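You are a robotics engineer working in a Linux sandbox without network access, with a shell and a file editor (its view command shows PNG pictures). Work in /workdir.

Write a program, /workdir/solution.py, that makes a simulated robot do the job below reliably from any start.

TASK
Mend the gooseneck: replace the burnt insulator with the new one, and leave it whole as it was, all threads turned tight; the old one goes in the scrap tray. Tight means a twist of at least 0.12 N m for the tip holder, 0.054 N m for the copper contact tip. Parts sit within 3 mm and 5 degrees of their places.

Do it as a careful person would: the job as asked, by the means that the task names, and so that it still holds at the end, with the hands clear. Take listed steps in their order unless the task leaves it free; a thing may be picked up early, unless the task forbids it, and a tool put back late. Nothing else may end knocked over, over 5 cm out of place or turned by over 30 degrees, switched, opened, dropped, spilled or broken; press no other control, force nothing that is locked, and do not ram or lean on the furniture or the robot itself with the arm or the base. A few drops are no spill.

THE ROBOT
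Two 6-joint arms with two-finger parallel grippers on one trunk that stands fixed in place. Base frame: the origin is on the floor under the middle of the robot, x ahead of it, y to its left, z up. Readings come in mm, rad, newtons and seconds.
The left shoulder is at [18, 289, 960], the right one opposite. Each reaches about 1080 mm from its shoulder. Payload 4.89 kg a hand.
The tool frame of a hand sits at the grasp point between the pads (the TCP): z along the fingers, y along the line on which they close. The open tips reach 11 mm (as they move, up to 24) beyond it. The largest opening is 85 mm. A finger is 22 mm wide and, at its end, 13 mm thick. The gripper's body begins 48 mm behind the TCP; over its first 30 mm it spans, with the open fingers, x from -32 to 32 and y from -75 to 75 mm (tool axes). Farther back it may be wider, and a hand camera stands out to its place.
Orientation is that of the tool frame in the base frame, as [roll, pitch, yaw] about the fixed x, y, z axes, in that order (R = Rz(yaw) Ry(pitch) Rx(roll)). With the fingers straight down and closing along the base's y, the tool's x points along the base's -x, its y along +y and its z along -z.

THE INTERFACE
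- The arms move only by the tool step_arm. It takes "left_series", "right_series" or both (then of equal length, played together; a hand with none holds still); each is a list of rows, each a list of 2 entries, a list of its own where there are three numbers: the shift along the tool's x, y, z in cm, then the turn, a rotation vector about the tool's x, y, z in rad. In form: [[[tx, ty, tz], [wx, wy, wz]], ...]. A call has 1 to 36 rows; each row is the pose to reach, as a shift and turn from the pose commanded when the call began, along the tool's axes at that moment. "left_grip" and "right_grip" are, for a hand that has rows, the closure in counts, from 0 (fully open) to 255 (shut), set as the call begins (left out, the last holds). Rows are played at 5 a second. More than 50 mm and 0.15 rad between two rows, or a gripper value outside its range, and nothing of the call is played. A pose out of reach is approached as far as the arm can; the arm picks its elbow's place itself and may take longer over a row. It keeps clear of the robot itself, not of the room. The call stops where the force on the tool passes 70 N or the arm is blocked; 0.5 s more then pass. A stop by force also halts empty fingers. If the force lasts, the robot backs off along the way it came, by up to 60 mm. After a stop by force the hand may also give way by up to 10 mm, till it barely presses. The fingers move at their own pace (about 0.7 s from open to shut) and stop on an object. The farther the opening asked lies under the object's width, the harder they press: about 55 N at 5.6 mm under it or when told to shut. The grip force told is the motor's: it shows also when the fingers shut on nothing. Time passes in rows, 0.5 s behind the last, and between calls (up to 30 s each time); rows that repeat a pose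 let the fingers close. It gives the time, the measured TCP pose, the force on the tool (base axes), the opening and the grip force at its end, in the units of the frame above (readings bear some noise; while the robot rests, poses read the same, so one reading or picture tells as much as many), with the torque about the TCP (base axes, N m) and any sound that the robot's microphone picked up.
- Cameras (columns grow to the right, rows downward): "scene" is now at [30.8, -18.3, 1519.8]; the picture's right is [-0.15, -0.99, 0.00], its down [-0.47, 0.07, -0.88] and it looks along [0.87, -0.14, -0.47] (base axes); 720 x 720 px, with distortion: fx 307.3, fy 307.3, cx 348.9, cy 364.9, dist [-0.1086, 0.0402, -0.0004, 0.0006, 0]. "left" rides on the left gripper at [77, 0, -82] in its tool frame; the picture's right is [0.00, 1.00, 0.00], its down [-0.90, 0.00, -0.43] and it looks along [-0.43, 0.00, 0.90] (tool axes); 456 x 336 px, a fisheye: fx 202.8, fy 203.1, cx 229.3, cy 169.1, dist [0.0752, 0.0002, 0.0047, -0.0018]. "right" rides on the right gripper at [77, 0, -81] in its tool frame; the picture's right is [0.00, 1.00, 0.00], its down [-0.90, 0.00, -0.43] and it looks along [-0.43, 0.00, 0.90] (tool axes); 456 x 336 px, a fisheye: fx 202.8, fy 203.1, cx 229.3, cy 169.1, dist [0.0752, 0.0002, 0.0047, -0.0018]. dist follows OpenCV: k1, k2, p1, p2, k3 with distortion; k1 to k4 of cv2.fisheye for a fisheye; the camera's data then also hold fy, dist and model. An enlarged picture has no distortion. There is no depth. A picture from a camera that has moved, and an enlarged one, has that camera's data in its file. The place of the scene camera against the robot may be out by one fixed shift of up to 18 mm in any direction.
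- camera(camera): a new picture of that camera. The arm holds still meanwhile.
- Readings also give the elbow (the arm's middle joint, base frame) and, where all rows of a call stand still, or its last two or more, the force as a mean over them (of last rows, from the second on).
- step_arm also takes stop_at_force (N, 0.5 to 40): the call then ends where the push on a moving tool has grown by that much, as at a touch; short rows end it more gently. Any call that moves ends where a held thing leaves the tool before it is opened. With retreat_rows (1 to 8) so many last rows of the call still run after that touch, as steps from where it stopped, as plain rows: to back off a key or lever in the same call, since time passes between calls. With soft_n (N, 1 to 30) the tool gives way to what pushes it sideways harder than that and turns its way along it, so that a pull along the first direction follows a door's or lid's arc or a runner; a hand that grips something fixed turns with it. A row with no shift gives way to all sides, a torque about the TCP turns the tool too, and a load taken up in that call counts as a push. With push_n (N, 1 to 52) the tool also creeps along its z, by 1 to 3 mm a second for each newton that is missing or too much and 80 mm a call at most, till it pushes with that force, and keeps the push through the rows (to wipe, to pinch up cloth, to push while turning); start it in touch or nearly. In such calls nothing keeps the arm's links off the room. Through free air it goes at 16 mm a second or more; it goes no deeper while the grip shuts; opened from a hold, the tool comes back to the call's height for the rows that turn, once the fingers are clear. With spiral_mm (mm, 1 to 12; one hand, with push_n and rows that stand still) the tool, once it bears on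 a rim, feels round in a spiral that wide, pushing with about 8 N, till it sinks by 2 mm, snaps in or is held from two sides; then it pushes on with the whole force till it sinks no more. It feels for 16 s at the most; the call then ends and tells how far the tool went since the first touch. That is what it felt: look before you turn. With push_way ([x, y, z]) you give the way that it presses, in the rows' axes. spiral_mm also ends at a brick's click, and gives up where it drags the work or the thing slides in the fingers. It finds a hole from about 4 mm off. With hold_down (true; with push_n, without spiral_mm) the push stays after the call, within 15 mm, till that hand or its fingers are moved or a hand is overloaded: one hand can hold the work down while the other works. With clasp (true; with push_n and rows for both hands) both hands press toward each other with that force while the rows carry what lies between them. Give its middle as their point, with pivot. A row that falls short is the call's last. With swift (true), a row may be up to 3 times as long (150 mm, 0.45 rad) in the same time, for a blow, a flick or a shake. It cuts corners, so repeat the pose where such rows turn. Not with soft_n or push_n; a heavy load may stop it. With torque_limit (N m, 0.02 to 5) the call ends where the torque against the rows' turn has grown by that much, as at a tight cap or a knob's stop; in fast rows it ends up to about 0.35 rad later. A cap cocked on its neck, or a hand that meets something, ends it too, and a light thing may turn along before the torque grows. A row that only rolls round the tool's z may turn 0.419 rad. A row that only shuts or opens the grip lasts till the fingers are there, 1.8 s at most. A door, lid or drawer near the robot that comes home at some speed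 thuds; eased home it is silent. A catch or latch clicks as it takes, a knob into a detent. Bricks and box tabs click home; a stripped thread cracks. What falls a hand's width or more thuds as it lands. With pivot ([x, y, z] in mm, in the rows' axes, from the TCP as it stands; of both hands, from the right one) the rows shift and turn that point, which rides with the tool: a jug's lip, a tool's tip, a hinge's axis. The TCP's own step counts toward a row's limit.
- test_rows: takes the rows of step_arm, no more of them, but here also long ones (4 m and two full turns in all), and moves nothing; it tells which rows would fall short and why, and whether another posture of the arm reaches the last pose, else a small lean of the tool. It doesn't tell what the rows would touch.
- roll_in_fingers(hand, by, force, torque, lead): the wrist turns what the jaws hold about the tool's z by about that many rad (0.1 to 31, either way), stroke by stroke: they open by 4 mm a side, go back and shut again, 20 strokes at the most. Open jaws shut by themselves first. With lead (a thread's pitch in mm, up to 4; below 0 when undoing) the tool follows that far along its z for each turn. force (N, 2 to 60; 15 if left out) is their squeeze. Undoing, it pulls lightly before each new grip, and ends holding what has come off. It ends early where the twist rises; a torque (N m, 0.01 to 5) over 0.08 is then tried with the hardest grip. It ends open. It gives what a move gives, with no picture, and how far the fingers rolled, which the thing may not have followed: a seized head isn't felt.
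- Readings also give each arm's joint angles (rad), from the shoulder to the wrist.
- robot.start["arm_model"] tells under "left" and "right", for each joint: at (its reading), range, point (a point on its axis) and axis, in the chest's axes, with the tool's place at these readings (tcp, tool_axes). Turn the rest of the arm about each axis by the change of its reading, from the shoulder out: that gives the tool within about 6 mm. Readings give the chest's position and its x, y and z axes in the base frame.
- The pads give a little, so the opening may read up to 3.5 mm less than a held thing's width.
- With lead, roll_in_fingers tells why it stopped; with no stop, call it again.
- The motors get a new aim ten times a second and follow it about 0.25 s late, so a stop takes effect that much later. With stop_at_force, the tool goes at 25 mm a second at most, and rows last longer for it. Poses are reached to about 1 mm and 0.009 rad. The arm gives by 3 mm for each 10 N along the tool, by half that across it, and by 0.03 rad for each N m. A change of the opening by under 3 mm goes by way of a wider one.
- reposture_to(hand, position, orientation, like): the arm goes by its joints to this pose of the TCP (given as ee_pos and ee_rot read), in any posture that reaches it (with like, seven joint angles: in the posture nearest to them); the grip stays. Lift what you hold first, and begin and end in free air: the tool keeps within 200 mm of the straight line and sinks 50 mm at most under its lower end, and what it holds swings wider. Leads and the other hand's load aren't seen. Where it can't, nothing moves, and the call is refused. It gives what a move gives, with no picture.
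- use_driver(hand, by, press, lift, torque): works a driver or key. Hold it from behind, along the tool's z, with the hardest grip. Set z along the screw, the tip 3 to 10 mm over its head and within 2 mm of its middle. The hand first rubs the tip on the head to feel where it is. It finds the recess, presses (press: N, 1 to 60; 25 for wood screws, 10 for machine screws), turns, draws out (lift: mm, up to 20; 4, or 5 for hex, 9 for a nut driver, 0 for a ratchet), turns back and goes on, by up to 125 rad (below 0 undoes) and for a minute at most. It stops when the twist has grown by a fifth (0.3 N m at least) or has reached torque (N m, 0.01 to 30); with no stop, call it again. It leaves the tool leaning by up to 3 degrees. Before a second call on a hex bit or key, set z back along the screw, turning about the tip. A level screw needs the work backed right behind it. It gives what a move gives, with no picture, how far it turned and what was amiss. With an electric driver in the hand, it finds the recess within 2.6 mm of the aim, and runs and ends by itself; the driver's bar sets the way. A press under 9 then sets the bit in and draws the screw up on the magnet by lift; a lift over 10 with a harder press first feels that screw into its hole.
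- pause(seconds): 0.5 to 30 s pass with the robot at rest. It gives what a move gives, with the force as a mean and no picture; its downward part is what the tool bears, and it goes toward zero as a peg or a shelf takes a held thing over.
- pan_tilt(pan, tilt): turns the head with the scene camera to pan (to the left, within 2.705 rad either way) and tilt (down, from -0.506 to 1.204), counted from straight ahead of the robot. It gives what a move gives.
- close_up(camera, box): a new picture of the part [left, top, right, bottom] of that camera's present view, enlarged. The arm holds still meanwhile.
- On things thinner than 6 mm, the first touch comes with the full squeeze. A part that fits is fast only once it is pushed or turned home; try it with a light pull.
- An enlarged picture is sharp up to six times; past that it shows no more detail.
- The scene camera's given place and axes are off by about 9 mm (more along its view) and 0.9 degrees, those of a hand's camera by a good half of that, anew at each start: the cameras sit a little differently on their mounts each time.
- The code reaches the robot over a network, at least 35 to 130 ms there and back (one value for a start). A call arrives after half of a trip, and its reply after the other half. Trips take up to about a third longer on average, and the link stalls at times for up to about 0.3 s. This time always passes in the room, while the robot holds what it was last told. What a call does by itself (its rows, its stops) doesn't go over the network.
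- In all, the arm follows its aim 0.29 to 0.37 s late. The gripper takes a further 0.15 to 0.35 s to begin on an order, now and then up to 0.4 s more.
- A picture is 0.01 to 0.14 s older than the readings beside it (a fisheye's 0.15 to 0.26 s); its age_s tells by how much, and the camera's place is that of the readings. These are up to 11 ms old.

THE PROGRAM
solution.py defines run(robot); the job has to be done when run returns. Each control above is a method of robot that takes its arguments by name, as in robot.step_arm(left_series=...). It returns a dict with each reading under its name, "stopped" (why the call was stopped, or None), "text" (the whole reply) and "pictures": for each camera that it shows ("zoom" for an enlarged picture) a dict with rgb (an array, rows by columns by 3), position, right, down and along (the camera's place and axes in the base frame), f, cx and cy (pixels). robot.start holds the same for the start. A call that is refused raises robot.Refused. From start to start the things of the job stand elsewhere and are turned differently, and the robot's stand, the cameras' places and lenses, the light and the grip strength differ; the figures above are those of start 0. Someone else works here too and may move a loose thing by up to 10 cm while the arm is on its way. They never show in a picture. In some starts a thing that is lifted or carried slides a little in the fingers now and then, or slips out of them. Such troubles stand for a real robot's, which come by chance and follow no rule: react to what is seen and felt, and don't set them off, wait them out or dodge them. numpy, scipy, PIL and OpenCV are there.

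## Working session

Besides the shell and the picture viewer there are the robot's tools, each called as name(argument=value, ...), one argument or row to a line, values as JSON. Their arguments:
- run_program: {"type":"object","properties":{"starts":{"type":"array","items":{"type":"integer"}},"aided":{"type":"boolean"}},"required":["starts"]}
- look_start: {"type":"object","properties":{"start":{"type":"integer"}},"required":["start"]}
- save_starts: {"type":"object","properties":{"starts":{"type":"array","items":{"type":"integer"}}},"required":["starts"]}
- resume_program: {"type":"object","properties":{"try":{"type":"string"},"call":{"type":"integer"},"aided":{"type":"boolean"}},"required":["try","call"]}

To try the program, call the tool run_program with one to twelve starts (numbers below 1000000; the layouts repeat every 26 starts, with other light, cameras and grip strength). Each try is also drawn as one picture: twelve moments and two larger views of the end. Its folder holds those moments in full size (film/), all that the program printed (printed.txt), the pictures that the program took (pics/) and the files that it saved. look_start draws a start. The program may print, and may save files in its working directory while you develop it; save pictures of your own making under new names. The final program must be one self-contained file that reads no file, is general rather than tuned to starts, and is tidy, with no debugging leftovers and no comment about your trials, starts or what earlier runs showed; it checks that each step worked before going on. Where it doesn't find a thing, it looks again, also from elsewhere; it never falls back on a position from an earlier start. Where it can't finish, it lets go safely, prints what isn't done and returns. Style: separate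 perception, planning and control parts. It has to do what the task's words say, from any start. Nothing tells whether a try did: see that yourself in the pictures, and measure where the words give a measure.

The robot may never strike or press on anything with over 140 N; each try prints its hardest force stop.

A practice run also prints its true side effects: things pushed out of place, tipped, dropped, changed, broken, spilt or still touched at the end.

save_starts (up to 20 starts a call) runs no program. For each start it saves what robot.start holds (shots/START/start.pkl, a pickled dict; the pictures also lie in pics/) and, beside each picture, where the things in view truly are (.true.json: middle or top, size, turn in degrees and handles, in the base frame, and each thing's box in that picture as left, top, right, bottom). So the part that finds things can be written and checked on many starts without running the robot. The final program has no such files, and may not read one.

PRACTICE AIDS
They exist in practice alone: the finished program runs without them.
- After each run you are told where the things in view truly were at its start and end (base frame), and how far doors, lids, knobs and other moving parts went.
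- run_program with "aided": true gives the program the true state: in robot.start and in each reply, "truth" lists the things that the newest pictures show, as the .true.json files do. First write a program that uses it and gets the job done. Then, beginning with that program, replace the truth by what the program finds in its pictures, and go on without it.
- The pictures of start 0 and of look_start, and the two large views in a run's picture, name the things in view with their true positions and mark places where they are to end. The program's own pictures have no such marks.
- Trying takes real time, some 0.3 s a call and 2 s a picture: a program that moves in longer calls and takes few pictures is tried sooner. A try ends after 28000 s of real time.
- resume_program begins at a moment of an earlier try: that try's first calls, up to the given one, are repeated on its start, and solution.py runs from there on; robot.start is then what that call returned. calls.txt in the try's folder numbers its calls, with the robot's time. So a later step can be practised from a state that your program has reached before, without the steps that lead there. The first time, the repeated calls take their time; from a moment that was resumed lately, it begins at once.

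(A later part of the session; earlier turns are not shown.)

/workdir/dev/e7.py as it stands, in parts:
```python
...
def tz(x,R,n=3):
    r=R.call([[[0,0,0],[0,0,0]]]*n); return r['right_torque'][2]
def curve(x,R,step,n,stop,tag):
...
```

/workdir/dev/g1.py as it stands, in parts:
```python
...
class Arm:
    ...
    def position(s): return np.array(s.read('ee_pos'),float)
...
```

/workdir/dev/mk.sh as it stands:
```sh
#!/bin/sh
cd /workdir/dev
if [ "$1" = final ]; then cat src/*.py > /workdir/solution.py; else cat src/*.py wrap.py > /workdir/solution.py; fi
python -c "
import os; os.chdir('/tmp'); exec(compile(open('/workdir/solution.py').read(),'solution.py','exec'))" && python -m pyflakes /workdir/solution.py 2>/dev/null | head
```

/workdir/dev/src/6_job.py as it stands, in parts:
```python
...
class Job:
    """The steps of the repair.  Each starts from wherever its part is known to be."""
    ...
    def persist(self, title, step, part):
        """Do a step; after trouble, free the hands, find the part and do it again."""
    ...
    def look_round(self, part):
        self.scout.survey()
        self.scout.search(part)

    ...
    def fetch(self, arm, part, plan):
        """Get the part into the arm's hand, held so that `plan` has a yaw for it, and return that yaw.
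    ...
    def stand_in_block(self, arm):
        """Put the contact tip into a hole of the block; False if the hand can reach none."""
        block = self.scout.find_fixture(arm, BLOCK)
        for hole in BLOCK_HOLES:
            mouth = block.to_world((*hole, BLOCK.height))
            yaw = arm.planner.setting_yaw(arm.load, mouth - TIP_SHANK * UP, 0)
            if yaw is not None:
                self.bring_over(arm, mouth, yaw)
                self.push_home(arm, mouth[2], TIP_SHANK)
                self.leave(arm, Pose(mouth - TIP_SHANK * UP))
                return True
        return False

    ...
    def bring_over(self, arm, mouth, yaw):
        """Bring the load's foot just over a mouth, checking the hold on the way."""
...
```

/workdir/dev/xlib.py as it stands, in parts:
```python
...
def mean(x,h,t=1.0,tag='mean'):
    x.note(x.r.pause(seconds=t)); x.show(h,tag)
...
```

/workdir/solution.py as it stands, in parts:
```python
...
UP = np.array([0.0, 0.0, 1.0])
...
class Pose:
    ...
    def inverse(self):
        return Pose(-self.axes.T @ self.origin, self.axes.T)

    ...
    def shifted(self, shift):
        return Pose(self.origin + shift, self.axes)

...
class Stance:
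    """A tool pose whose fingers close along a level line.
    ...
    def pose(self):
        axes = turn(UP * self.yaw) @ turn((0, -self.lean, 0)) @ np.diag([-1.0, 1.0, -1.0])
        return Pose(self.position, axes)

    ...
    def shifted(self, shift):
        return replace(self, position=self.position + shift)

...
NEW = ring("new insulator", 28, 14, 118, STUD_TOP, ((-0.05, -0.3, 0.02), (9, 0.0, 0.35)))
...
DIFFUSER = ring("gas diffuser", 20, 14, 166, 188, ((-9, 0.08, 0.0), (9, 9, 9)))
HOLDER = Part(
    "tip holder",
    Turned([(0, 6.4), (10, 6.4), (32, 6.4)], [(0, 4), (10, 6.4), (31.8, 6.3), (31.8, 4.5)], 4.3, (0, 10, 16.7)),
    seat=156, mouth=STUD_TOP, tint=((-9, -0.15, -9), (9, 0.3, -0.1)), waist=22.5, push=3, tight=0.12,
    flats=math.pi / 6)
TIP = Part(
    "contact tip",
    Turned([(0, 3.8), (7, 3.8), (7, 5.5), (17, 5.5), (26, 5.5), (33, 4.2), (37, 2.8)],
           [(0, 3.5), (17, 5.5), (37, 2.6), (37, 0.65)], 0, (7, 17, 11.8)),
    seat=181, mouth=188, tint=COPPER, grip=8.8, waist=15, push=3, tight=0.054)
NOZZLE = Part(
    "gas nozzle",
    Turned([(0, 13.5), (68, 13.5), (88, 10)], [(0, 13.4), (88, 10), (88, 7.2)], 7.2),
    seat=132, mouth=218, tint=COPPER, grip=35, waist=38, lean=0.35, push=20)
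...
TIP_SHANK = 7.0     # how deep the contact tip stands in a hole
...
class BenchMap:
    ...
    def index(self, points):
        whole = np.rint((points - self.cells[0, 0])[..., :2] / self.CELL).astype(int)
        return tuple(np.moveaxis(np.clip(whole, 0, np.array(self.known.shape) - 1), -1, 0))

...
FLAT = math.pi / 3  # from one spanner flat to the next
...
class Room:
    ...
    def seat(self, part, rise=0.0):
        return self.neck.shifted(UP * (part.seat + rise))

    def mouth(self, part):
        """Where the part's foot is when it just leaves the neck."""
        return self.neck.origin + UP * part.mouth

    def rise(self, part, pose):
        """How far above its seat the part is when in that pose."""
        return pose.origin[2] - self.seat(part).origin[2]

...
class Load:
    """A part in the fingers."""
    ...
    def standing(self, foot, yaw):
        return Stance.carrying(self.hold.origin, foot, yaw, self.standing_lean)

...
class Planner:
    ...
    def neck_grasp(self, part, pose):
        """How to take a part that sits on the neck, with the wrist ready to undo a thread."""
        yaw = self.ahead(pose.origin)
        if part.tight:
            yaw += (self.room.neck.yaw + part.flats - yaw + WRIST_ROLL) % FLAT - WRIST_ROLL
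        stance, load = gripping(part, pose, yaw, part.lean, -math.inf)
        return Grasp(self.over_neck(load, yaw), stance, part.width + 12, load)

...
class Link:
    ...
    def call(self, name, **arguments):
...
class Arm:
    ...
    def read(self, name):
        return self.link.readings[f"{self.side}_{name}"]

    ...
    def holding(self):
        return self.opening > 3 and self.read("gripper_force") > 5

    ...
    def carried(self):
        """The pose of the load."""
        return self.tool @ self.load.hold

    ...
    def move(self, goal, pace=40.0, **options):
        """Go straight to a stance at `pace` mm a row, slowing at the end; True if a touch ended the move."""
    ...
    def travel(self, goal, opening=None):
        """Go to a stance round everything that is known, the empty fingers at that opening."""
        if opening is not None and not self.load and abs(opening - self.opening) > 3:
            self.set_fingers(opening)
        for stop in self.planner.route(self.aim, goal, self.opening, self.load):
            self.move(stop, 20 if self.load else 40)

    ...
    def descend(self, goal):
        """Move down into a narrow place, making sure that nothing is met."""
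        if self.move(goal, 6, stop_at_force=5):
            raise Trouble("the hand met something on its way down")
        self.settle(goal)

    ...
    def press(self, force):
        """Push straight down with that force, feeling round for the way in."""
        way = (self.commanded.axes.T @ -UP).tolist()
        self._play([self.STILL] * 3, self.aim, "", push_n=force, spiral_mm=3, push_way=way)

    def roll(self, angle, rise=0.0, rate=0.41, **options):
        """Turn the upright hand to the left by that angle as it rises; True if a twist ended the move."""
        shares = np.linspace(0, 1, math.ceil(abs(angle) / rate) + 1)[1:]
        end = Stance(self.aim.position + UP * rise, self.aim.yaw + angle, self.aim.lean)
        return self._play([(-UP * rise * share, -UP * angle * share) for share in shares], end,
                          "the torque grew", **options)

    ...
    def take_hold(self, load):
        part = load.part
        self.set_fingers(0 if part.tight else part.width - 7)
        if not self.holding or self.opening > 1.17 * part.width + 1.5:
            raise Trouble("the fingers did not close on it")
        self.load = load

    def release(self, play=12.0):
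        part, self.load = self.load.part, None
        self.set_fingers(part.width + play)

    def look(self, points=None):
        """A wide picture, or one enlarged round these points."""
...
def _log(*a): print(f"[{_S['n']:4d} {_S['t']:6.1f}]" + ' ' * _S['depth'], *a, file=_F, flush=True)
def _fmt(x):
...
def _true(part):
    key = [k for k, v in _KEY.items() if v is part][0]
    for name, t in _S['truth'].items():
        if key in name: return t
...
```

```bash
cd /workdir/runs; for f in 015_*; do echo == $f; grep -E 'twist|tighten  |stroke -1.*True' $f/log.txt | sed -E 's/.*twist  -> //; s/.*stroke -1/\nSTROKE/; s/S\(.* y/y/; s/F=.*//;s/.*= tighten//' | tr '\n' ' ' | sed 's/STROKE/\n/g'; echo; grep -h _calibrate $f/log.txt | sed -E 's/.*None//' | cut -c1-190 | sed -n '2,3p'; done; grep -A30 '> scrap' 015_start0/log.txt | cut -c1-200
```

```text
== 015_start0
 
 0.74 -> (0. True) y-1.39 l0.00) open=17.1  0.022   0.044   0.062   0.072   0.1   0.168   0.2   0.242     -> True open=17.3   
 0.741 -> (0. True) y-1.27 l0.00) open=12.6  0.244     -> True open=12.7  
 P(889.9,-140.7,740.1 y-1.57 t0) err=[-0.1 -0.7  0.1] true=[890.0, -140.0, 916.0] tilt=0 age=0 eye=[ 2.9 -5.1 16.9  0.4  2.8  3.9] fit=0.67 
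 P(889.9,-140.7,740.1 y-1.57 t0) err=[-0.1 -0.7  0.1] true=[890.0, -140.0, 916.0] tilt=0 age=0 eye=[ -5.3   5.3   1.5   1.4 -13.9   3.5] fit=0.67 
== 015_start1
 
 0.742 -> (0. True) y-1.43 l0.01) open=16.8  0.052   0.054   0.08   0.1   0.13   0.176   0.198   0.218     -> True open=17.1   
 0.627 -> (0. True) y-1.23 l0.00) open=12.1  0.08   0.206     -> True open=12.8  
 P(789.8,-190.1,740.0 y-1.57 t0) err=[-0.2 -0.1  0. ] true=[790.0, -190.0, 916.0] tilt=0 age=0 eye=[-2.6  0.6  1.2  6.4 -2.4  2.7] fit=0.70 
 P(789.8,-190.1,740.0 y-1.57 t0) err=[-0.2 -0.1  0. ] true=[790.0, -190.0, 916.0] tilt=0 age=0 eye=[-6.2  1.  -0.   6.4 -3.5  7.5] fit=0.71 
== 015_start13
 
 0.548 -> (0. True) y-1.25 l-0.00) open=16.9  0.026   0.046   0.048   0.084   0.106   0.142   0.204     -> True open=17.0   
 0.742 -> (0. True) y-1.30 l0.01) open=12.4  0.084   0.16     -> True open=12.4  
 P(840.4,-40.1,740.0 y-1.57 t0) err=[ 0.4 -0.1 -0. ] true=[840.0, -40.0, 916.0] tilt=0 age=0 eye=[ -5.8  -9.9   0.8   6.9 -12.4  11.4] fit=0.70 
 P(840.4,-40.1,740.0 y-1.57 t0) err=[ 0.4 -0.1 -0. ] true=[840.0, -40.0, 916.0] tilt=0 age=0 eye=[ 1.6  0.3  7.8  1.  -4.2  3.5] fit=0.56 
== 015_start16
 
 0.742 -> (0. True) y-1.24 l0.01) open=17.0  0.038   0.06   0.064   0.1   0.13   0.118   0.14   0.216     -> True open=17.1   
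 0.741 -> (0.013 True) y-1.01 l0.00) open=12.5  0.072   0.15     -> True open=12.5  
 P(790.2,-40.5,740.2 y-1.57 t0) err=[ 0.2 -0.5  0.2] true=[790.0, -40.0, 916.0] tilt=0 age=0 eye=[ 5.1  5.   9.7 -4.  -4.7 -1.2] fit=0.69 
 P(790.2,-40.5,740.2 y-1.57 t0) err=[ 0.2 -0.5  0.2] true=[790.0, -40.0, 916.0] tilt=0 age=0 eye=[ 2.9 -7.4  1.4  0.5  6.1  3.9] fit=0.57 
== 015_start20
 
 0.654 -> (0. True) y-1.46 l0.00) open=17.0  0.028   0.076   0.08   0.106   0.128   0.172   0.21     -> True open=17.2   
 0.741 -> (0. True) y-1.29 l-0.01) open=12.4  0.246     -> True open=12.6  
 P(789.9,-190.2,740.1 y-1.57 t0) err=[-0.1 -0.2  0.1] true=[790.0, -190.0, 916.0] tilt=0 age=0 eye=[2.3 1.5 9.8 0.9 0.9 5.2] fit=0.65 
 P(789.9,-190.2,740.1 y-1.57 t0) err=[-0.1 -0.2  0.1] true=[790.0, -190.0, 916.0] tilt=0 age=0 eye=[-2.5  3.9  8.1 -8.6 -5.9 -0.1] fit=0.65 
== 015_start9
 
 0.742 -> (0. True) y-1.48 l-0.01) open=16.8  0.034   0.048   0.05   0.102   0.12   0.182   0.21     -> True open=17.3   
 0.741 -> (0.009 True) y-1.03 l-0.00) open=12.3  0.082   0.2     -> True open=12.5  
 P(789.7,-40.7,740.0 y-1.58 t0) err=[-0.3 -0.7 -0. ] true=[790.0, -40.0, 916.0] tilt=0 age=0 eye=[ 3.6  3.6 -3.6  4.7 -6.1  4.8] fit=0.66 
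 P(789.7,-40.7,740.0 y-1.58 t0) err=[-0.3 -0.7 -0. ] true=[790.0, -40.0, 916.0] tilt=0 age=0 eye=[ 2.3  0.4 -0.1  7.4 -2.7 -4.7] fit=0.59 
[ 582 1034.7] > scrap burnt insulator
[ 582 1034.7]  > fetch left burnt insulator function
[ 583 1039.3]   > pick_up left burnt insulator
[ 587 1046.5]    = see left burnt insulator 10 -> P(790.1,75.1,740.2 y-1.30 t0) fit=0.84 err=[ 0.1 -0.9  0.2] true=[790.0, 76.0, 747.0] tilt=0 age=0 
[ 593 1053.3]    = see left burnt insulator 4 -> P(790.2,75.0,740.2 y-1.30 t0) fit=0.87 err=[ 0.2 -1.   0.2] true=[790.0, 76.0, 747.0] tilt=0 age=0 
[ 594 1055.7]    = take_hold L(burnt insulator P(0.0,-0.0,25.6 y-2.12 t180) sq=True) -> None open=27.7 gf=52.5 at P(790.0,75.6,766.0 y2.87 t180) 
[ 597 1058.8]    = check_hold  -> None L(burnt insulator P(0.0,-0.0,25.6 y-2.12 t180) sq=True) open=27.7 err=[0.1 0.3 0.3] true=[791.0, 75.0, 793.0] tilt=0 age=0 
[ 600 1063.4]  = find_fixture left Slab -> P(889.7,210.5,740.2 y1.57 t0)  
[ 600 1063.4]  > set_down left [889.7 210.5 744.1] -0.09
[ 603 1068.0]   = check_hold  -> None L(burnt insulator P(0.0,-0.0,25.6 y-2.12 t180) sq=True) open=27.7 err=[0.2 0.4 0.2] true=[890.0, 209.0, 797.0] tilt=0 age=0 
[ 606 1073.7]   stop: stopped in row 7 (left hand): the force on the tool changed by as much as was asked; the commanded pose now lies on the row's line, as far along as th at [890.4, 210.6, 770.3] F 
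[ 606 1073.7]   = touch_down S(889.6,210.5,769.7 y-0.09 l0.00) -> True dz=0.6 
[ 610 1078.1]   = see left burnt insulator 6 -> P(890.6,210.0,744.2 y-1.11 t0) fit=0.88 err=[ 0.6 -1.   0.2] true=[890.0, 211.0, 751.0] tilt=0 age=0 
[ 610 1078.1] > withdraw 
[ 610 1078.1]  > free_hands 
[ 614 1086.1] END
```

```bash
cd /workdir/runs; for s in 9 16; do grep -A13 '> fit gas nozzle' 015_start$s/log.txt | head -14 | grep -v '>  *[a-z_]* right' | cut -c1-230 | sed 's/stopped in row . (right hand)//; s/; the commanded pose is now the measured one//' ; done; sed -n '586,596p' 015_start9/calls.txt | cut -c1-420; ls 015_start9
```

```text
[ 566 1018.6] > fit gas nozzle
[ 571 1028.1]    = see right gas nozzle 10 -> P(689.1,-88.6,740.0 y-1.57 t0) fit=0.82 err=[-0.7 -0.6  0. ] true=[690.0, -88.0, 784.0] tilt=0 age=0 
[ 576 1034.9]    = see right gas nozzle 4 -> P(689.4,-88.3,740.0 y-1.55 t0) fit=0.83 err=[-0.5 -0.4 -0. ] true=[690.0, -88.0, 784.0] tilt=0 age=0 
[ 578 1038.3]    = take_hold L(gas nozzle P(13.4,0.1,60.6 y-1.30 t160) sq=True) -> None open=25.8 gf=25.0 at P(681.9,-90.9,801.5 y-2.83 t160) 
[ 581 1042.1]    = check_hold  -> None L(gas nozzle P(13.4,0.1,60.6 y-1.30 t160) sq=True) open=25.8 err=[-0.1 -0.2 -0.4] true=[690.0, -89.0, 851.0] tilt=0 age=0 
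[ 584 1046.4]   = check_hold  -> None L(gas nozzle P(13.4,0.1,60.6 y-1.30 t160) sq=True) open=25.8 err=[-0.3 -0.2  0.4] true=[750.0, -62.0, 1014.0] tilt=1 age=0 
[ 588 1051.2]   = check_hold  -> None L(gas nozzle P(13.4,0.1,60.6 y-1.30 t160) sq=True) open=25.8 err=[-0.5 -0.3  0.3] true=[790.0, -40.0, 1012.0] tilt=1 age=0 
[ 592 1085.6]   SOUND heard: snap
[ 592 1085.6]   stop: : it sank and bears again, or is held from two sides at [779.4, -43.1, 932.5] F [0.8, -0.5, 1.8]
[ 592 1085.6]  = push_home  -> None over=-0.4 xy=[1.4 0.6] 
[ 588 1056.6] > fit gas nozzle
[ 594 1067.6]    = see right gas nozzle 10 -> P(763.1,67.9,740.2 y-1.49 t0) fit=0.82 err=[-0.  -0.3  0.2] true=[763.0, 68.0, 784.0] tilt=0 age=0 
[ 599 1074.9]    = see right gas nozzle 4 -> P(762.8,67.8,740.1 y-1.51 t0) fit=0.80 err=[-0.3 -0.3  0.1] true=[763.0, 68.0, 784.0] tilt=0 age=0 
[ 600 1077.5]    = take_hold L(gas nozzle P(13.1,0.1,60.7 y-1.22 t160) sq=True) -> None open=25.9 gf=25.5 at P(755.1,64.3,801.4 y-2.68 t160) 
[ 603 1081.4]    = check_hold  -> None L(gas nozzle P(13.1,0.1,60.7 y-1.22 t160) sq=True) open=25.9 err=[-0.  -0.1  0. ] true=[763.0, 67.0, 852.0] tilt=0 age=0 
[ 607 1089.0]   = check_hold  -> None L(gas nozzle P(13.1,0.1,60.7 y-1.22 t160) sq=True) open=25.9 err=[-0.7 -0.6 -0.2] true=[751.0, -60.0, 1014.0] tilt=0 age=0 
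[ 611 1094.1]   = check_hold  -> None L(gas nozzle P(13.1,0.1,60.7 y-1.22 t160) sq=True) open=25.9 err=[-0.2 -0.7  0.4] true=[791.0, -40.0, 1012.0] tilt=0 age=0 
[ 619 1132.0]   SOUND heard: snap
[ 619 1132.0]   stop: : it sank and bears again, or is held from two sides at [781.3, -43.9, 932.4] F [-0.8, -0.7, 1.5]
[ 619 1132.0]  = push_home  -> None over=-0.6 xy=[2.6 1.5] 
586 1050.1 s step_arm
587 1051.2 s pause
588 1051.2 s close_up
589 1052.6 s step_arm
590 1053.7 s step_arm
591 1075.4 s step_arm
592 1085.6 s step_arm
593 1087.2 s step_arm
594 1089.9 s step_arm
595 1090.9 s pause
596 1091.0 s close_up
calls.txt
film
film.png
log.txt
pics
pics.pkl
printed.txt
solution.py
```

```bash
cd /workdir/dev; python - <<'E'
exec(open('/dev/stdin').read()) if False else None
open('ed.py','w').write('''def sub(p,*pairs):
    p='/workdir/dev/src/'+p; s=open(p).read()
    for a,b in zip(pairs[::2],pairs[1::2]):
        assert s.count(a)==1,(p,a,s.count(a)); s=s.replace(a,b)
    open(p,'w').write(s)
def cut(p,a,b,new):
    p='/workdir/dev/src/'+p; s=open(p).read(); assert s.count(a)==1,(a,s.count(a))
    i=s.index(a); j=s.index(b,i+1) if b else len(s); open(p,'w').write(s[:i]+new+s[j:])
''')
from ed import *
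sub('6_job.py','mouth - TIP_SHANK * UP, 0)','mouth - TIP_SHANK * UP, -1.5)')
E
cat > x1.py <<'E'

_grip0 = gripping; _CENTRED = [False]
def gripping(part, pose, yaw, lean, ground):
    stance, load = _grip0(part, pose, yaw, lean, ground)
    if part is NOZZLE and _CENTRED[0]:
        stance = Stance(np.r_[pose.origin[:2], stance.position[2]], yaw, lean)
        load = Load(part, stance.pose.inverse() @ pose, load.square)
    return stance, load
def _show(tag, arm):
    _log('X', tag, _fmt(arm.tool), 'aim', _fmt(arm.aim), 'foot', arm.load and _fmt(arm.carried.shifted(-_S['job'].room.neck.origin)), 'F', arm.read('force'), 'T', arm.read('torque'), 'open', arm.opening)
def _over(job, part, fine):
    arm = job.right; room = job.room
    grasp = arm.planner.neck_grasp(part, room.seat(part)); yaw = grasp.stance.yaw + 4 * FLAT
    arm.travel(replace(grasp.hover, yaw=yaw), grasp.opening); arm.descend(replace(grasp.stance, yaw=yaw)); arm.take_hold(grasp.load)
    out = []
    for k in range(30):
        arm.roll(-fine, rate=fine / 2); out.append((round(float(np.mean([job.link.call("pause", seconds=0.5)["right_torque"][2] for _ in range(2)])), 2), arm.opening))
        if arm.opening > 1.14 * part.width: break
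    _log('X OVER', part.name, arm.read('gripper_force'), out); arm.release(); arm.move(replace(grasp.hover, yaw=arm.aim.yaw))
def run(robot):
    job = _S['job'] = Job(robot); room, arm = job.room, job.right
    try:
        job.look_round(NEW)
        for variant in 'BDBD':
            job.persist('strip', job.strip, NOZZLE); _CENTRED[0] = True
            yaw = job.fetch(arm, NOZZLE, arm.planner.fitting_yaw); job.bring_over(arm, room.mouth(NOZZLE), yaw)
            if variant == 'B':
                for _ in range(4):
                    arm.press(20); _show('press', arm)
                    if room.rise(NOZZLE, arm.carried) < 2.2: break
            else:
                for _ in range(5):
                    hit = arm.move(arm.load.standing(room.seat(NOZZLE, -1).origin, yaw), 6, stop_at_force=5); _show(f'rigid {hit}', arm)
                    if room.rise(NOZZLE, arm.carried) < 12: break
                    arm.press(5); _show('press', arm)
                for k in range(6):
                    arm.move(arm.aim.shifted(-1.5 * UP)); job.link.call('pause', seconds=0.5); _show('step', arm)
                    if arm.read('force')[2] > 22: break
            arm.release(); arm.move(arm.aim.shifted(UP * 70), 12); arm.look(); _log('X RESULT', variant, _true(NOZZLE)); room.places[NOZZLE] = room.seat(NOZZLE); _CENTRED[0] = False
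        job.persist('strip', job.strip, NOZZLE); _over(job, TIP, 0.03)
        job.persist('strip', job.strip, TIP); job.persist('strip', job.strip, DIFFUSER); _over(job, HOLDER, 0.04)
    except Exception:
        _log(_tb.format_exc()); print(_tb.format_exc()[-900:])
    finally:
        _log('END'); _pk.dump(_S['pics'], open('pics.pkl', 'wb'))
E
./mk.sh; cat x1.py >> ../solution.py
```

```text
(no output)
```

run_program(
  starts=[0,1,9,13,16,20],
  aided=true,
)

```text
start 0: the program ran to its end; ended at 701 s after 387 calls; force stops 0; side effects: neck nozzle is still touched; picture: runs/016_start0/film.png
truly, at the start (base frame, mm): new insulator middle [793.0, -211.0, 747.0], turned -23.0 degrees; long nozzle middle [890.0, -140.0, 916.0], turned -90.0 degrees; burnt insulator middle [890.0, -140.0, 865.0], turned -90.0 degrees; neck scrap top [890.0, 210.0, 744.0], turned -90.0 degrees
truly, at the end (base frame, mm): new insulator middle [793.0, -211.0, 747.0], turned -23.0 degrees; green seal ring middle [890.0, -140.0, 876.0], turned -92.0 degrees; steel sleeve middle [890.0, -140.0, 888.0], turned -92.0 degrees; long nozzle middle [790.0, -93.0, 790.0], turned -94.0 degrees; burnt insulator middle [890.0, -140.0, 865.0], turned -92.0 degrees; neck scrap top [890.0, 210.0, 744.0], turned -90.0 degrees; tip block middle [910.0, -370.0, 746.0], turned -90.0 degrees; scrap tray middle [890.0, 210.0, 756.0], turned -90.0 degrees; leaflet middle [1227.0, -182.0, 873.0], turned -91.0 degrees
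While trying to strip: the ground was not felt under it.
While trying to strip: the ground was not felt under it.
While trying to strip: the ground was not felt under it.
While trying to strip: the ground was not felt under it.
While trying to strip: the ground was not felt under it.
While trying to strip: the ground was not felt under it.
While trying to strip: the ground was not felt under it.
While trying to strip: the ground was not felt under it.
While trying to strip: the ground was not felt under it.
Traceback (most recent call last):
  File "solution.py", line 1881, in run
    job.persist('strip', job.strip, NOZZLE); _over(job, TIP, 0.03)
    ~~~~~~~~~~~^^^^^^^^^^^^^^^^^^^^^^^^^^^^
  File "solution.py", line 1490, in persist
    raise Lost(f"could not {title}")
<run_path>.Lost: could not strip

start 1: the program ran to its end; ended at 725 s after 399 calls; force stops 0; side effects: neck nozzle is still touched; picture: runs/016_start1/film.png
truly, at the start (base frame, mm): new insulator middle [840.0, -123.0, 747.0], turned 68.0 degrees; long nozzle middle [790.0, -190.0, 916.0], turned -90.0 degrees; burnt insulator middle [790.0, -190.0, 865.0], turned -90.0 degrees; neck scrap top [790.0, 160.0, 744.0], turned -90.0 degrees
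truly, at the end (base frame, mm): new insulator middle [840.0, -123.0, 747.0], turned 68.0 degrees; green seal ring middle [790.0, -190.0, 876.0], turned -90.0 degrees; steel sleeve middle [790.0, -190.0, 888.0], turned -90.0 degrees; tip holder middle [790.0, -190.0, 912.0], turned -90.0 degrees; long nozzle middle [715.0, -105.0, 790.0], turned -93.0 degrees; burnt insulator middle [790.0, -190.0, 865.0], turned -90.0 degrees; neck scrap top [790.0, 160.0, 744.0], turned -90.0 degrees; scrap tray middle [790.0, 160.0, 756.0], turned -90.0 degrees; tip block middle [810.0, -420.0, 746.0], turned -90.0 degrees; leaflet middle [1031.0, -285.0, 873.0], turned -87.0 degrees
While trying to strip: the ground was not felt under it.
While trying to strip: the ground was not felt under it.
While trying to strip: the ground was not felt under it.
While trying to strip: the ground was not felt under it.
While trying to strip: the ground was not felt under it.
While trying to strip: the ground was not felt under it.
While trying to strip: the ground was not felt under it.
While trying to strip: the ground was not felt under it.
While trying to strip: the ground was not felt under it.
Traceback (most recent call last):
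  File "solution.py", line 1881, in run
    job.persist('strip', job.strip, NOZZLE); _over(job, TIP, 0.03)
    ~~~~~~~~~~~^^^^^^^^^^^^^^^^^^^^^^^^^^^^
  File "solution.py", line 1490, in persist
    raise Lost(f"could not {title}")
<run_path>.Lost: could not strip

start 9: the program ran to its end; ended at 788 s after 451 calls; force stops 0; side effects: none; picture: runs/016_start9/film.png
truly, at the start (base frame, mm): new insulator middle [800.0, -356.0, 747.0], turned -107.0 degrees; long nozzle middle [790.0, -40.0, 916.0], turned -90.0 degrees; burnt insulator middle [790.0, -40.0, 865.0], turned -90.0 degrees; neck scrap top [769.0, 58.0, 744.0], turned -164.0 degrees
truly, at the end (base frame, mm): new insulator middle [800.0, -356.0, 747.0], turned -107.0 degrees; green seal ring middle [790.0, -40.0, 876.0], turned -90.0 degrees; steel sleeve middle [790.0, -40.0, 888.0], turned -90.0 degrees; gas diffuser middle [728.0, -208.0, 747.0], turned -101.0 degrees; tip holder middle [790.0, -40.0, 912.0], turned -90.0 degrees; copper contact tip middle [809.0, -291.0, 763.0], turned 119.0 degrees; long nozzle middle [689.0, -90.0, 784.0], turned -91.0 degrees; burnt insulator middle [790.0, -40.0, 865.0], turned -90.0 degrees; neck scrap top [769.0, 58.0, 744.0], turned -164.0 degrees; scrap tray middle [769.0, 58.0, 756.0], turned -164.0 degrees; tip block middle [809.0, -270.0, 746.0], turned -91.0 degrees; leaflet middle [1082.0, 28.0, 873.0], turned -78.0 degrees

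start 13: the program ran to its end; ended at 445 s after 239 calls; force stops 0; side effects: neck nozzle is still touched; picture: runs/016_start13/film.png
truly, at the start (base frame, mm): new insulator middle [856.0, 21.0, 747.0], turned -76.0 degrees; long nozzle middle [840.0, -40.0, 916.0], turned -90.0 degrees; burnt insulator middle [840.0, -40.0, 865.0], turned -90.0 degrees; neck scrap top [840.0, 310.0, 744.0], turned -90.0 degrees
truly, at the end (base frame, mm): new insulator middle [856.0, 21.0, 747.0], turned -76.0 degrees; steel sleeve middle [840.0, -40.0, 888.0], turned -91.0 degrees; gas diffuser middle [840.0, -41.0, 913.0], turned -90.0 degrees; tip holder middle [840.0, -40.0, 912.0], turned -90.0 degrees; copper contact tip middle [840.0, -40.0, 940.0], turned -90.0 degrees; long nozzle middle [752.0, -112.0, 790.0], turned -94.0 degrees; burnt insulator middle [840.0, -40.0, 865.0], turned -91.0 degrees; neck scrap top [840.0, 310.0, 744.0], turned -90.0 degrees; tip block middle [860.0, -270.0, 746.0], turned -90.0 degrees; leaflet middle [1047.0, -121.0, 873.0], turned -102.0 degrees; scrap tray middle [840.0, 310.0, 756.0], turned -90.0 degrees
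While trying to strip: the ground was not felt under it.
While trying to strip: the ground was not felt under it.
While trying to strip: the ground was not felt under it.
While trying to strip: the ground was not felt under it.
While trying to strip: the ground was not felt under it.
While trying to strip: the ground was not felt under it.
While trying to strip: the ground was not felt under it.
Traceback (most recent call last):
  File "solution.py", line 1866, in run
    job.persist('strip', job.strip, NOZZLE); _CENTRED[0] = True
    ~~~~~~~~~~~^^^^^^^^^^^^^^^^^^^^^^^^^^^^
  File "solution.py", line 1490, in persist
    raise Lost(f"could not {title}")
<run_path>.Lost: could not strip

start 16: the program ran to its end; ended at 678 s after 375 calls; force stops 0; side effects: neck nozzle is still touched; picture: runs/016_start16/film.png
truly, at the start (base frame, mm): new insulator middle [657.0, -121.0, 747.0], turned -121.0 degrees; long nozzle middle [790.0, -40.0, 916.0], turned -90.0 degrees; burnt insulator middle [790.0, -40.0, 865.0], turned -90.0 degrees; neck scrap top [790.0, 310.0, 744.0], turned -90.0 degrees
truly, at the end (base frame, mm): new insulator middle [657.0, -121.0, 747.0], turned -121.0 degrees; copper contact tip middle [790.0, -40.0, 940.0], turned -90.0 degrees; long nozzle middle [761.0, 68.0, 792.0], turned -82.0 degrees; burnt insulator middle [790.0, -40.0, 865.0], turned -90.0 degrees; neck scrap top [790.0, 310.0, 744.0], turned -90.0 degrees; scrap tray middle [790.0, 310.0, 756.0], turned -90.0 degrees; leaflet middle [1003.0, -68.0, 873.0], turned -94.0 degrees; tip block middle [810.0, -270.0, 746.0], turned -90.0 degrees
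While trying to strip: the ground was not felt under it.
While trying to strip: the ground was not felt under it.
While trying to strip: the ground was not felt under it.
While trying to strip: the ground was not felt under it.
While trying to strip: the ground was not felt under it.
While trying to strip: the ground was not felt under it.
While trying to strip: the ground was not felt under it.
Traceback (most recent call last):
  File "solution.py", line 1881, in run
    job.persist('strip', job.strip, NOZZLE); _over(job, TIP, 0.03)
    ~~~~~~~~~~~^^^^^^^^^^^^^^^^^^^^^^^^^^^^
  File "solution.py", line 1490, in persist
    raise Lost(f"could not {title}")
<run_path>.Lost: could not strip

start 20: the program ran to its end; ended at 433 s after 251 calls; force stops 0; side effects: neck nozzle is still touched; picture: runs/016_start20/film.png
truly, at the start (base frame, mm): new insulator middle [646.0, -447.0, 747.0], turned -28.0 degrees; long nozzle middle [790.0, -190.0, 916.0], turned -90.0 degrees; burnt insulator middle [790.0, -190.0, 865.0], turned -90.0 degrees; neck scrap top [790.0, 160.0, 744.0], turned -90.0 degrees
truly, at the end (base frame, mm): new insulator middle [646.0, -447.0, 747.0], turned -28.0 degrees; copper contact tip middle [790.0, -190.0, 940.0], turned -90.0 degrees; long nozzle middle [764.0, -82.0, 791.0], turned -84.0 degrees; burnt insulator middle [790.0, -190.0, 865.0], turned -91.0 degrees; neck scrap top [790.0, 160.0, 744.0], turned -90.0 degrees; leaflet middle [968.0, -203.0, 873.0], turned -90.0 degrees; scrap tray middle [790.0, 160.0, 756.0], turned -90.0 degrees; tip block middle [810.0, -420.0, 746.0], turned -90.0 degrees
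While trying to strip: the ground was not felt under it.
While trying to strip: the ground was not felt under it.
While trying to strip: the ground was not felt under it.
While trying to strip: the ground was not felt under it.
While trying to strip: the ground was not felt under it.
While trying to strip: the ground was not felt under it.
While trying to strip: the ground was not felt under it.
Traceback (most recent call last):
  File "solution.py", line 1866, in run
    job.persist('strip', job.strip, NOZZLE); _CENTRED[0] = True
    ~~~~~~~~~~~^^^^^^^^^^^^^^^^^^^^^^^^^^^^
  File "solution.py", line 1490, in persist
    raise Lost(f"could not {title}")
<run_path>.Lost: could not strip
```

```bash
cd /workdir/runs; grep -B8 -A6 -m1 'TROUBLE' 016_start20/log.txt | cut -c1-200 | sed 's/stopped in row . (right hand)//'; for s in 0 1 9 16; do echo == $s; grep ' X ' 016_start$s/log.txt | grep -v 'X step' | sed -E "s/\{'name.*'centre'//; s/'size.*'tilt'/tilt/; s/, 'foot_top.*//; s/aim S.*foot/foot/" | cut -c15-170; done
```

```text
[ 182  324.9]  > take_on_neck gas nozzle
[ 186  334.1]   = take_hold L(gas nozzle P(13.3,0.0,60.6 y-1.45 t160) sq=True) -> None open=26.7 gf=47.7 at P(781.4,-191.2,933.5 y-3.01 t160) 
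[ 186  334.1]  > draw_out right 958.076
[ 189  339.8]   = check_hold  -> None L(gas nozzle P(13.3,0.0,60.6 y-1.45 t160) sq=True) open=26.7 err=[ -1.    0.1 -10.6] true=[791.0, -190.0, 1023.0] tilt=0 age=0 
[ 189  339.8]  > park right
[ 189  339.8]   > set_down right [761.9 -82.2 740.1] 0.276
[ 194  348.5]    = check_hold  -> None L(gas nozzle P(13.3,0.0,60.6 y-1.45 t160) sq=True) open=26.7 err=[ -1.1  -0.2 -10.3] true=[764.0, -82.0, 839.0] tilt=0 age=0 
[ 197  354.4]    = touch_down S(754.0,-84.4,801.6 y0.28 l0.35) -> False dz=-4.8 
[ 197  354.4]    TROUBLE the ground was not felt under it | set_down right [761.9 -82.2 740.1] 0.276 S(754.0,-84.4,797.6 y0.28 l0.35) open 26.7 47.3 F [-0.1, -0.3, -1.7]
[ 197  354.4] > free_hands 
[ 199  357.3]  > park right
[ 199  357.3]   > set_down right [761.9 -82.2 740.1] 0.276
[ 203  361.8]    = check_hold  -> None L(gas nozzle P(13.3,0.0,60.6 y-1.45 t160) sq=True) open=26.7 err=[ -0.9  -0.3 -10.8] true=[763.0, -82.0, 839.0] tilt=0 age=0 
[ 206  367.7]    = touch_down S(754.0,-84.4,801.6 y0.28 l0.35) -> False dz=-4.0 
[ 206  367.7]    TROUBLE the ground was not felt under it | set_down right [761.9 -82.2 740.1] 0.276 S(754.0,-84.4,797.6 y0.28 l0.35) open 26.7 47.4 F [-0.4, 0.5, -1.1]
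== 0
X press P(893.1,-139.6,944.2 y-2.96 t162) foot P(1.3,0.7,142.7 y-1.55 t2) F [-0.2, -0.2, 2.5] T [0.0, -0.02, 0.02] open 26.6
X press P(890.5,-140.9,933.4 y-2.96 t160) foot P(0.7,0.7,131.8 y-1.55 t1) F [-0.9, -0.7, 2.2] T [-0.21, 0.01, -0.01] open 26.2
X RESULT B : [890.0, -141.0, 916.0], tilt: 1
X rigid True P(889.4,-140.8,982.2 y-2.97 t160) foot P(-0.4,-0.1,180.6 y-1.58 t0) F [-1.6, -1.0, 0.1] T [0.0, -0.01, 0.01] open 25.7
X press P(891.4,-139.4,957.8 y-2.96 t161) foot P(0.8,0.7,156.2 y-1.57 t1) F [-0.6, 0.7, 0.2] T [0.02, -0.04, 0.03] open 25.7
X rigid True P(890.6,-140.2,945.9 y-2.97 t160) foot P(0.5,0.3,144.3 y-1.58 t0) F [0.3, -0.6, -0.6] T [0.04, -0.03, 0.01] open 25.7
X press P(888.9,-140.7,945.0 y-2.97 t159) foot P(-0.5,0.4,143.4 y-1.58 t1) F [-0.8, -3.7, 3.3] T [-0.3, 0.01, -0.05] open 25.7
X rigid True P(889.3,-140.7,944.6 y-2.97 t160) foot P(-0.4,0.3,143.0 y-1.58 t0) F [0.0, -3.6, -2.5] T [-0.09, 0.04, -0.02] open 25.7
X RESULT D : [889.0, -140.0, 923.0], tilt: 2
X press P(889.8,-140.8,945.2 y-2.98 t159) foot P(0.2,0.3,143.6 y-0.09 t1) F [-1.3, 0.1, 4.0] T [0.01, 0.06, 0.0] open 25.9
X press P(891.9,-140.2,933.3 y-2.98 t160) foot P(2.0,0.8,131.7 y-0.09 t0) F [-0.6, 0.2, 0.9] T [0.05, -0.11, -0.01] open 25.9
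X RESULT B : [891.0, -140.0, 916.0], tilt: 3
X rigid True P(891.1,-140.1,950.5 y-2.96 t160) foot P(0.7,0.1,148.9 y-1.65 t0) F [0.5, -1.1, -4.8] T [0.0, 0.01, -0.01] open 26.0
X press P(890.9,-139.4,945.5 y-2.96 t160) foot P(0.4,0.2,143.9 y-1.65 t1) F [1.6, 0.8, -0.1] T [-0.07, -0.08, 0.01] open 26.0
X rigid True P(890.7,-139.7,944.7 y-2.97 t160) foot P(0.3,0.4,143.1 y-1.66 t0) F [-0.7, -1.4, -1.8] T [-0.07, 0.04, 0.03] open 26.0
X RESULT D : [890.0, -140.0, 927.0], tilt: 0
== 1
X press P(791.8,-190.8,945.0 y-2.99 t161) foot P(0.3,-0.3,143.5 y-1.58 t1) F [-0.4, -0.3, -0.6] T [-0.09, -0.02, 0.0] open 26.5
X press P(789.2,-191.6,933.1 y-3.00 t159) foot P(-0.2,0.2,131.6 y-1.58 t2) F [0.1, -0.4, -0.6] T [-0.02, 0.0, 0.0] open 26.1
X RESULT B : [789.0, -191.0, 917.0], tilt: 2
X rigid True P(789.1,-190.1,981.9 y-3.02 t160) foot P(-0.9,-0.1,180.3 y-1.55 t0) F [-0.6, -0.8, 1.1] T [-0.01, 0.0, -0.02] open 26.1
X press P(790.1,-191.9,967.6 y-3.02 t160) foot P(0.1,-1.4,166.0 y-1.55 t0) F [1.1, -0.5, 0.0] T [0.06, -0.04, -0.04] open 26.1
X rigid True P(790.4,-191.4,967.6 y-3.02 t160) foot P(0.5,-1.5,166.0 y-1.55 t0) F [0.0, -1.0, 0.1] T [0.03, 0.02, 0.04] open 26.1
X press P(790.1,-190.6,946.3 y-3.02 t160) foot P(0.2,-0.6,144.7 y-1.55 t0) F [-0.8, -0.3, 1.2] T [-0.03, 0.0, 0.01] open 26.1
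X rigid True P(790.9,-190.3,944.5 y-3.02 t160) foot P(1.1,-0.4,142.9 y-1.55 t0) F [1.9, -0.1, -4.0] T [-0.01, -0.16, 0.01] open 26.1
X RESULT D : [789.0, -190.0, 923.0], tilt: 0
X press P(788.9,-192.7,945.1 y-3.02 t158) foot P(0.6,0.1,143.6 y-0.12 t3) F [0.1, 0.6, 3.3] T [0.0, 0.01, -0.03] open 25.9
X press P(790.8,-192.2,932.8 y-3.01 t159) foot P(1.3,0.4,131.3 y-0.12 t3) F [-0.4, -0.7, 1.8] T [-0.11, -0.03, 0.01] open 25.9
X RESULT B : [791.0, -191.0, 916.0], tilt: 1
X rigid True P(789.5,-189.6,981.4 y-3.02 t160) foot P(-0.1,0.3,179.8 y-1.57 t0) F [-0.8, 0.6, 1.1] T [0.0, -0.03, 0.02] open 25.9
X press P(792.3,-191.0,967.0 y-3.02 t161) foot P(1.8,-1.1,165.4 y-1.57 t1) F [0.5, 0.0, 0.4] T [0.01, 0.0, 0.02] open 25.9
X rigid True P(792.4,-191.0,967.0 y-3.02 t161) foot P(1.9,-1.1,165.4 y-1.57 t1) F [1.3, -0.3, 1.4] T [0.0, -0.03, 0.03] open 25.9
X press P(792.1,-190.3,945.5 y-3.02 t161) foot P(1.1,-0.3,143.9 y-1.57 t1) F [0.3, -0.1, 0.4] T [-0.01, -0.05, -0.02] open 25.9
X rigid True P(791.2,-190.1,944.2 y-3.02 t161) foot P(0.7,-0.1,142.6 y-1.57 t1) F [-3.0, -0.1, -2.0] T [-0.01, 0.15, 0.03] open 25.9
X RESULT D : [792.0, -190.0, 927.0], tilt: 3
== 9
X press P(788.7,-38.4,945.0 y-2.82 t160) foot P(-0.6,0.3,143.5 y-1.58 t2) F [1.0, 0.5, 2.8] T [-0.02, -0.08, 0.0] open 25.8
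X press P(789.1,-39.0,933.5 y-2.83 t160) foot P(-0.4,0.1,132.0 y-1.58 t2) F [1.1, -1.0, 2.1] T [0.13, -0.04, 0.01] open 25.8
X RESULT B : [790.0, -40.0, 916.0], tilt: 1
X rigid True P(790.7,-40.1,981.1 y-2.83 t159) foot P(1.5,0.8,179.6 y-1.60 t0) F [0.5, 0.5, 0.8] T [0.04, 0.05, 0.03] open 25.8
X press P(790.2,-41.5,957.1 y-2.82 t160) foot P(0.7,-0.1,155.6 y-1.59 t1) F [-0.1, -0.3, 0.4] T [0.05, 0.0, -0.01] open 25.8
X rigid True P(790.0,-40.6,956.6 y-2.81 t159) foot P(0.9,0.3,155.1 y-1.58 t0) F [-0.3, -0.9, -1.1] T [0.02, -0.01, 0.04] open 25.8
X press P(789.7,-40.3,945.4 y-2.81 t159) foot P(0.7,0.6,143.9 y-1.58 t0) F [0.7, 0.0, 1.5] T [0.05, -0.06, 0.0] open 25.8
X rigid True P(789.8,-40.1,943.9 y-2.82 t159) foot P(0.9,0.7,142.4 y-1.59 t1) F [0.6, -0.3, -3.0] T [-0.01, -0.05, -0.08] open 25.8
X RESULT D : [791.0, -40.0, 924.0], tilt: 1
X press P(788.0,-41.3,967.5 y-2.83 t159) foot P(-0.9,-0.6,166.0 y-1.57 t1) F [-0.2, 1.2, -0.6] T [0.02, -0.01, 0.02] open 26.0
X press P(788.2,-40.2,933.4 y-2.83 t158) foot P(0.6,0.3,131.9 y-1.57 t2) F [1.6, 1.3, 1.6] T [0.07, -0.03, 0.0] open 26.0
X RESULT B : [790.0, -40.0, 916.0], tilt: 0
X rigid True P(788.8,-40.6,950.4 y-2.82 t159) foot P(-0.3,0.4,148.9 y-1.53 t0) F [-0.3, 1.1, -4.6] T [0.06, 0.03, 0.02] open 26.2
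X press P(789.6,-39.2,946.0 y-2.82 t159) foot P(0.7,0.8,144.5 y-1.53 t1) F [1.5, -0.2, 1.2] T [-0.07, -0.12, -0.03] open 26.2
X rigid True P(789.5,-40.1,944.4 y-2.83 t159) foot P(0.3,0.7,142.9 y-1.53 t0) F [0.1, 0.8, -2.4] T [-0.01, -0.06, 0.02] open 26.2
X RESULT D : [790.0, -40.0, 926.0], tilt: 0
X OVER contact tip 42.8 [(0.23, 12.6), (0.32, 12.7), (0.32, 12.7), (0.39, 13.3), (0.37, 13.3), (0.29, 13.7)]
X OVER tip holder 43.0 [(0.39, 17.3), (0.53, 17.6), (0.52, 18.0), (0.43, 18.0), (0.4, 18.1), (0.43, 18.8), (0.33, 18.8), (0.38, 19.3)]
== 16
X press P(787.8,-39.0,965.3 y-2.82 t159) foot P(-1.9,1.4,163.8 y-1.57 t1) F [0.7, -0.3, 1.2] T [0.0, -0.02, 0.04] open 26.0
X press P(789.7,-40.4,918.3 y-2.83 t158) foot P(1.3,0.9,116.8 y-1.58 t2) F [0.3, -0.5, 0.1] T [0.01, -0.02, 0.01] open 26.0
X RESULT B : [790.0, -40.0, 916.0], tilt: 0
X rigid True P(790.5,-41.5,981.3 y-2.82 t160) foot P(0.5,-0.7,179.8 y-1.56 t0) F [0.3, 0.8, 0.7] T [0.02, -0.01, 0.01] open 26.0
X press P(788.9,-40.8,945.7 y-2.82 t159) foot P(-0.9,0.0,144.2 y-1.56 t0) F [-0.1, 0.3, 0.8] T [0.01, 0.0, 0.0] open 26.0
X rigid True P(789.2,-40.5,943.8 y-2.82 t159) foot P(-0.6,0.3,142.3 y-1.56 t0) F [1.5, 0.9, -2.2] T [0.03, -0.08, 0.0] open 26.0
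X RESULT D : [790.0, -40.0, 926.0], tilt: 0
X press P(788.8,-40.6,944.1 y-2.82 t160) foot P(-1.0,-0.3,142.6 y-1.55 t0) F [2.9, -1.7, 3.5] T [-0.17, -0.22, 0.02] open 26.0
X press P(789.8,-41.6,933.0 y-2.86 t161) foot P(-2.2,0.1,131.6 y-1.57 t2) F [0.4, 0.9, 1.5] T [0.05, 0.02, -0.03] open 26.0
X RESULT B : [789.0, -41.0, 916.0], tilt: 2
X rigid True P(791.3,-41.3,981.3 y-2.82 t160) foot P(0.8,-0.7,179.8 y-1.54 t0) F [0.6, -1.0, -2.0] T [-0.01, 0.0, 0.03] open 25.9
X press P(789.2,-39.8,945.8 y-2.82 t160) foot P(-1.0,0.2,144.3 y-1.54 t1) F [1.8, -0.2, 1.0] T [-0.02, -0.03, 0.01] open 25.9
X rigid True P(789.2,-40.1,944.1 y-2.82 t160) foot P(-0.9,0.4,142.6 y-1.54 t0) F [1.5, 0.4, -4.1] T [0.02, -0.08, -0.03] open 25.9
X RESULT D : [790.0, -40.0, 927.0], tilt: 1
```

```bash
cd /workdir/runs; grep -E 'X (step|OVER)|SOUND' 016_start9/log.txt | sed -E "s/aim S.*foot/foot/" | cut -c15-700
```

```text
  SOUND heard: pop
SOUND heard: snap
  SOUND heard: pop
X step P(790.2,-40.1,943.9 y-2.83 t160) foot P(0.9,0.7,142.4 y-1.60 t0) F [1.2, -0.6, 0.7] T [-0.02, -0.07, 0.13] open 25.8
X step P(790.2,-40.1,943.9 y-2.83 t160) foot P(0.9,0.7,142.4 y-1.60 t0) F [-0.5, 0.8, 2.6] T [-0.01, -0.04, 0.05] open 25.8
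X step P(790.1,-40.1,943.9 y-2.83 t160) foot P(0.8,0.7,142.4 y-1.60 t0) F [-0.3, -1.2, 6.9] T [-0.04, 0.03, 0.05] open 25.8
X step P(790.1,-40.2,943.9 y-2.83 t159) foot P(0.9,0.7,142.4 y-1.60 t0) F [-0.2, -0.6, 7.7] T [-0.05, -0.01, 0.06] open 25.8
X step P(790.0,-40.2,943.7 y-2.83 t159) foot P(0.9,0.7,142.2 y-1.60 t0) F [-0.9, -1.4, 10.8] T [-0.01, 0.03, 0.02] open 25.8
X step P(789.9,-40.4,941.0 y-2.83 t159) foot P(0.7,0.5,139.5 y-1.60 t0) F [-0.3, -1.1, 8.2] T [-0.01, 0.04, 0.01] open 25.8
SOUND heard: snap
  SOUND heard: pop
X step P(789.8,-39.9,944.5 y-2.83 t160) foot P(0.3,0.7,143.0 y-1.53 t0) F [0.2, -2.8, -3.7] T [-0.14, 0.0, -0.01] open 26.2
X step P(789.4,-40.0,944.5 y-2.83 t159) foot P(0.2,0.7,143.0 y-1.53 t0) F [2.8, -1.3, 0.9] T [-0.09, -0.13, -0.07] open 26.2
X step P(789.2,-40.0,944.5 y-2.83 t159) foot P(0.2,0.8,143.0 y-1.53 t0) F [2.3, -0.5, 4.5] T [-0.11, -0.13, -0.03] open 26.2
X step P(789.4,-40.0,944.5 y-2.83 t159) foot P(0.2,0.8,143.0 y-1.53 t0) F [1.2, -1.3, 6.7] T [-0.1, -0.05, -0.02] open 26.2
X step P(789.2,-40.1,944.5 y-2.83 t159) foot P(0.3,0.7,143.0 y-1.53 t0) F [1.1, -1.1, 10.1] T [-0.1, -0.1, 0.02] open 26.2
X step P(789.1,-40.1,944.4 y-2.83 t159) foot P(0.3,0.7,142.9 y-1.53 t1) F [1.9, -1.2, 10.6] T [-0.08, -0.13, -0.01] open 26.2
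X OVER contact tip 42.8 [(0.23, 12.6), (0.32, 12.7), (0.32, 12.7), (0.39, 13.3), (0.37, 13.3), (0.29, 13.7)]
X OVER tip holder 43.0 [(0.39, 17.3), (0.53, 17.6), (0.52, 18.0), (0.43, 18.0), (0.4, 18.1), (0.43, 18.8), (0.33, 18.8), (0.38, 19.3)]
```

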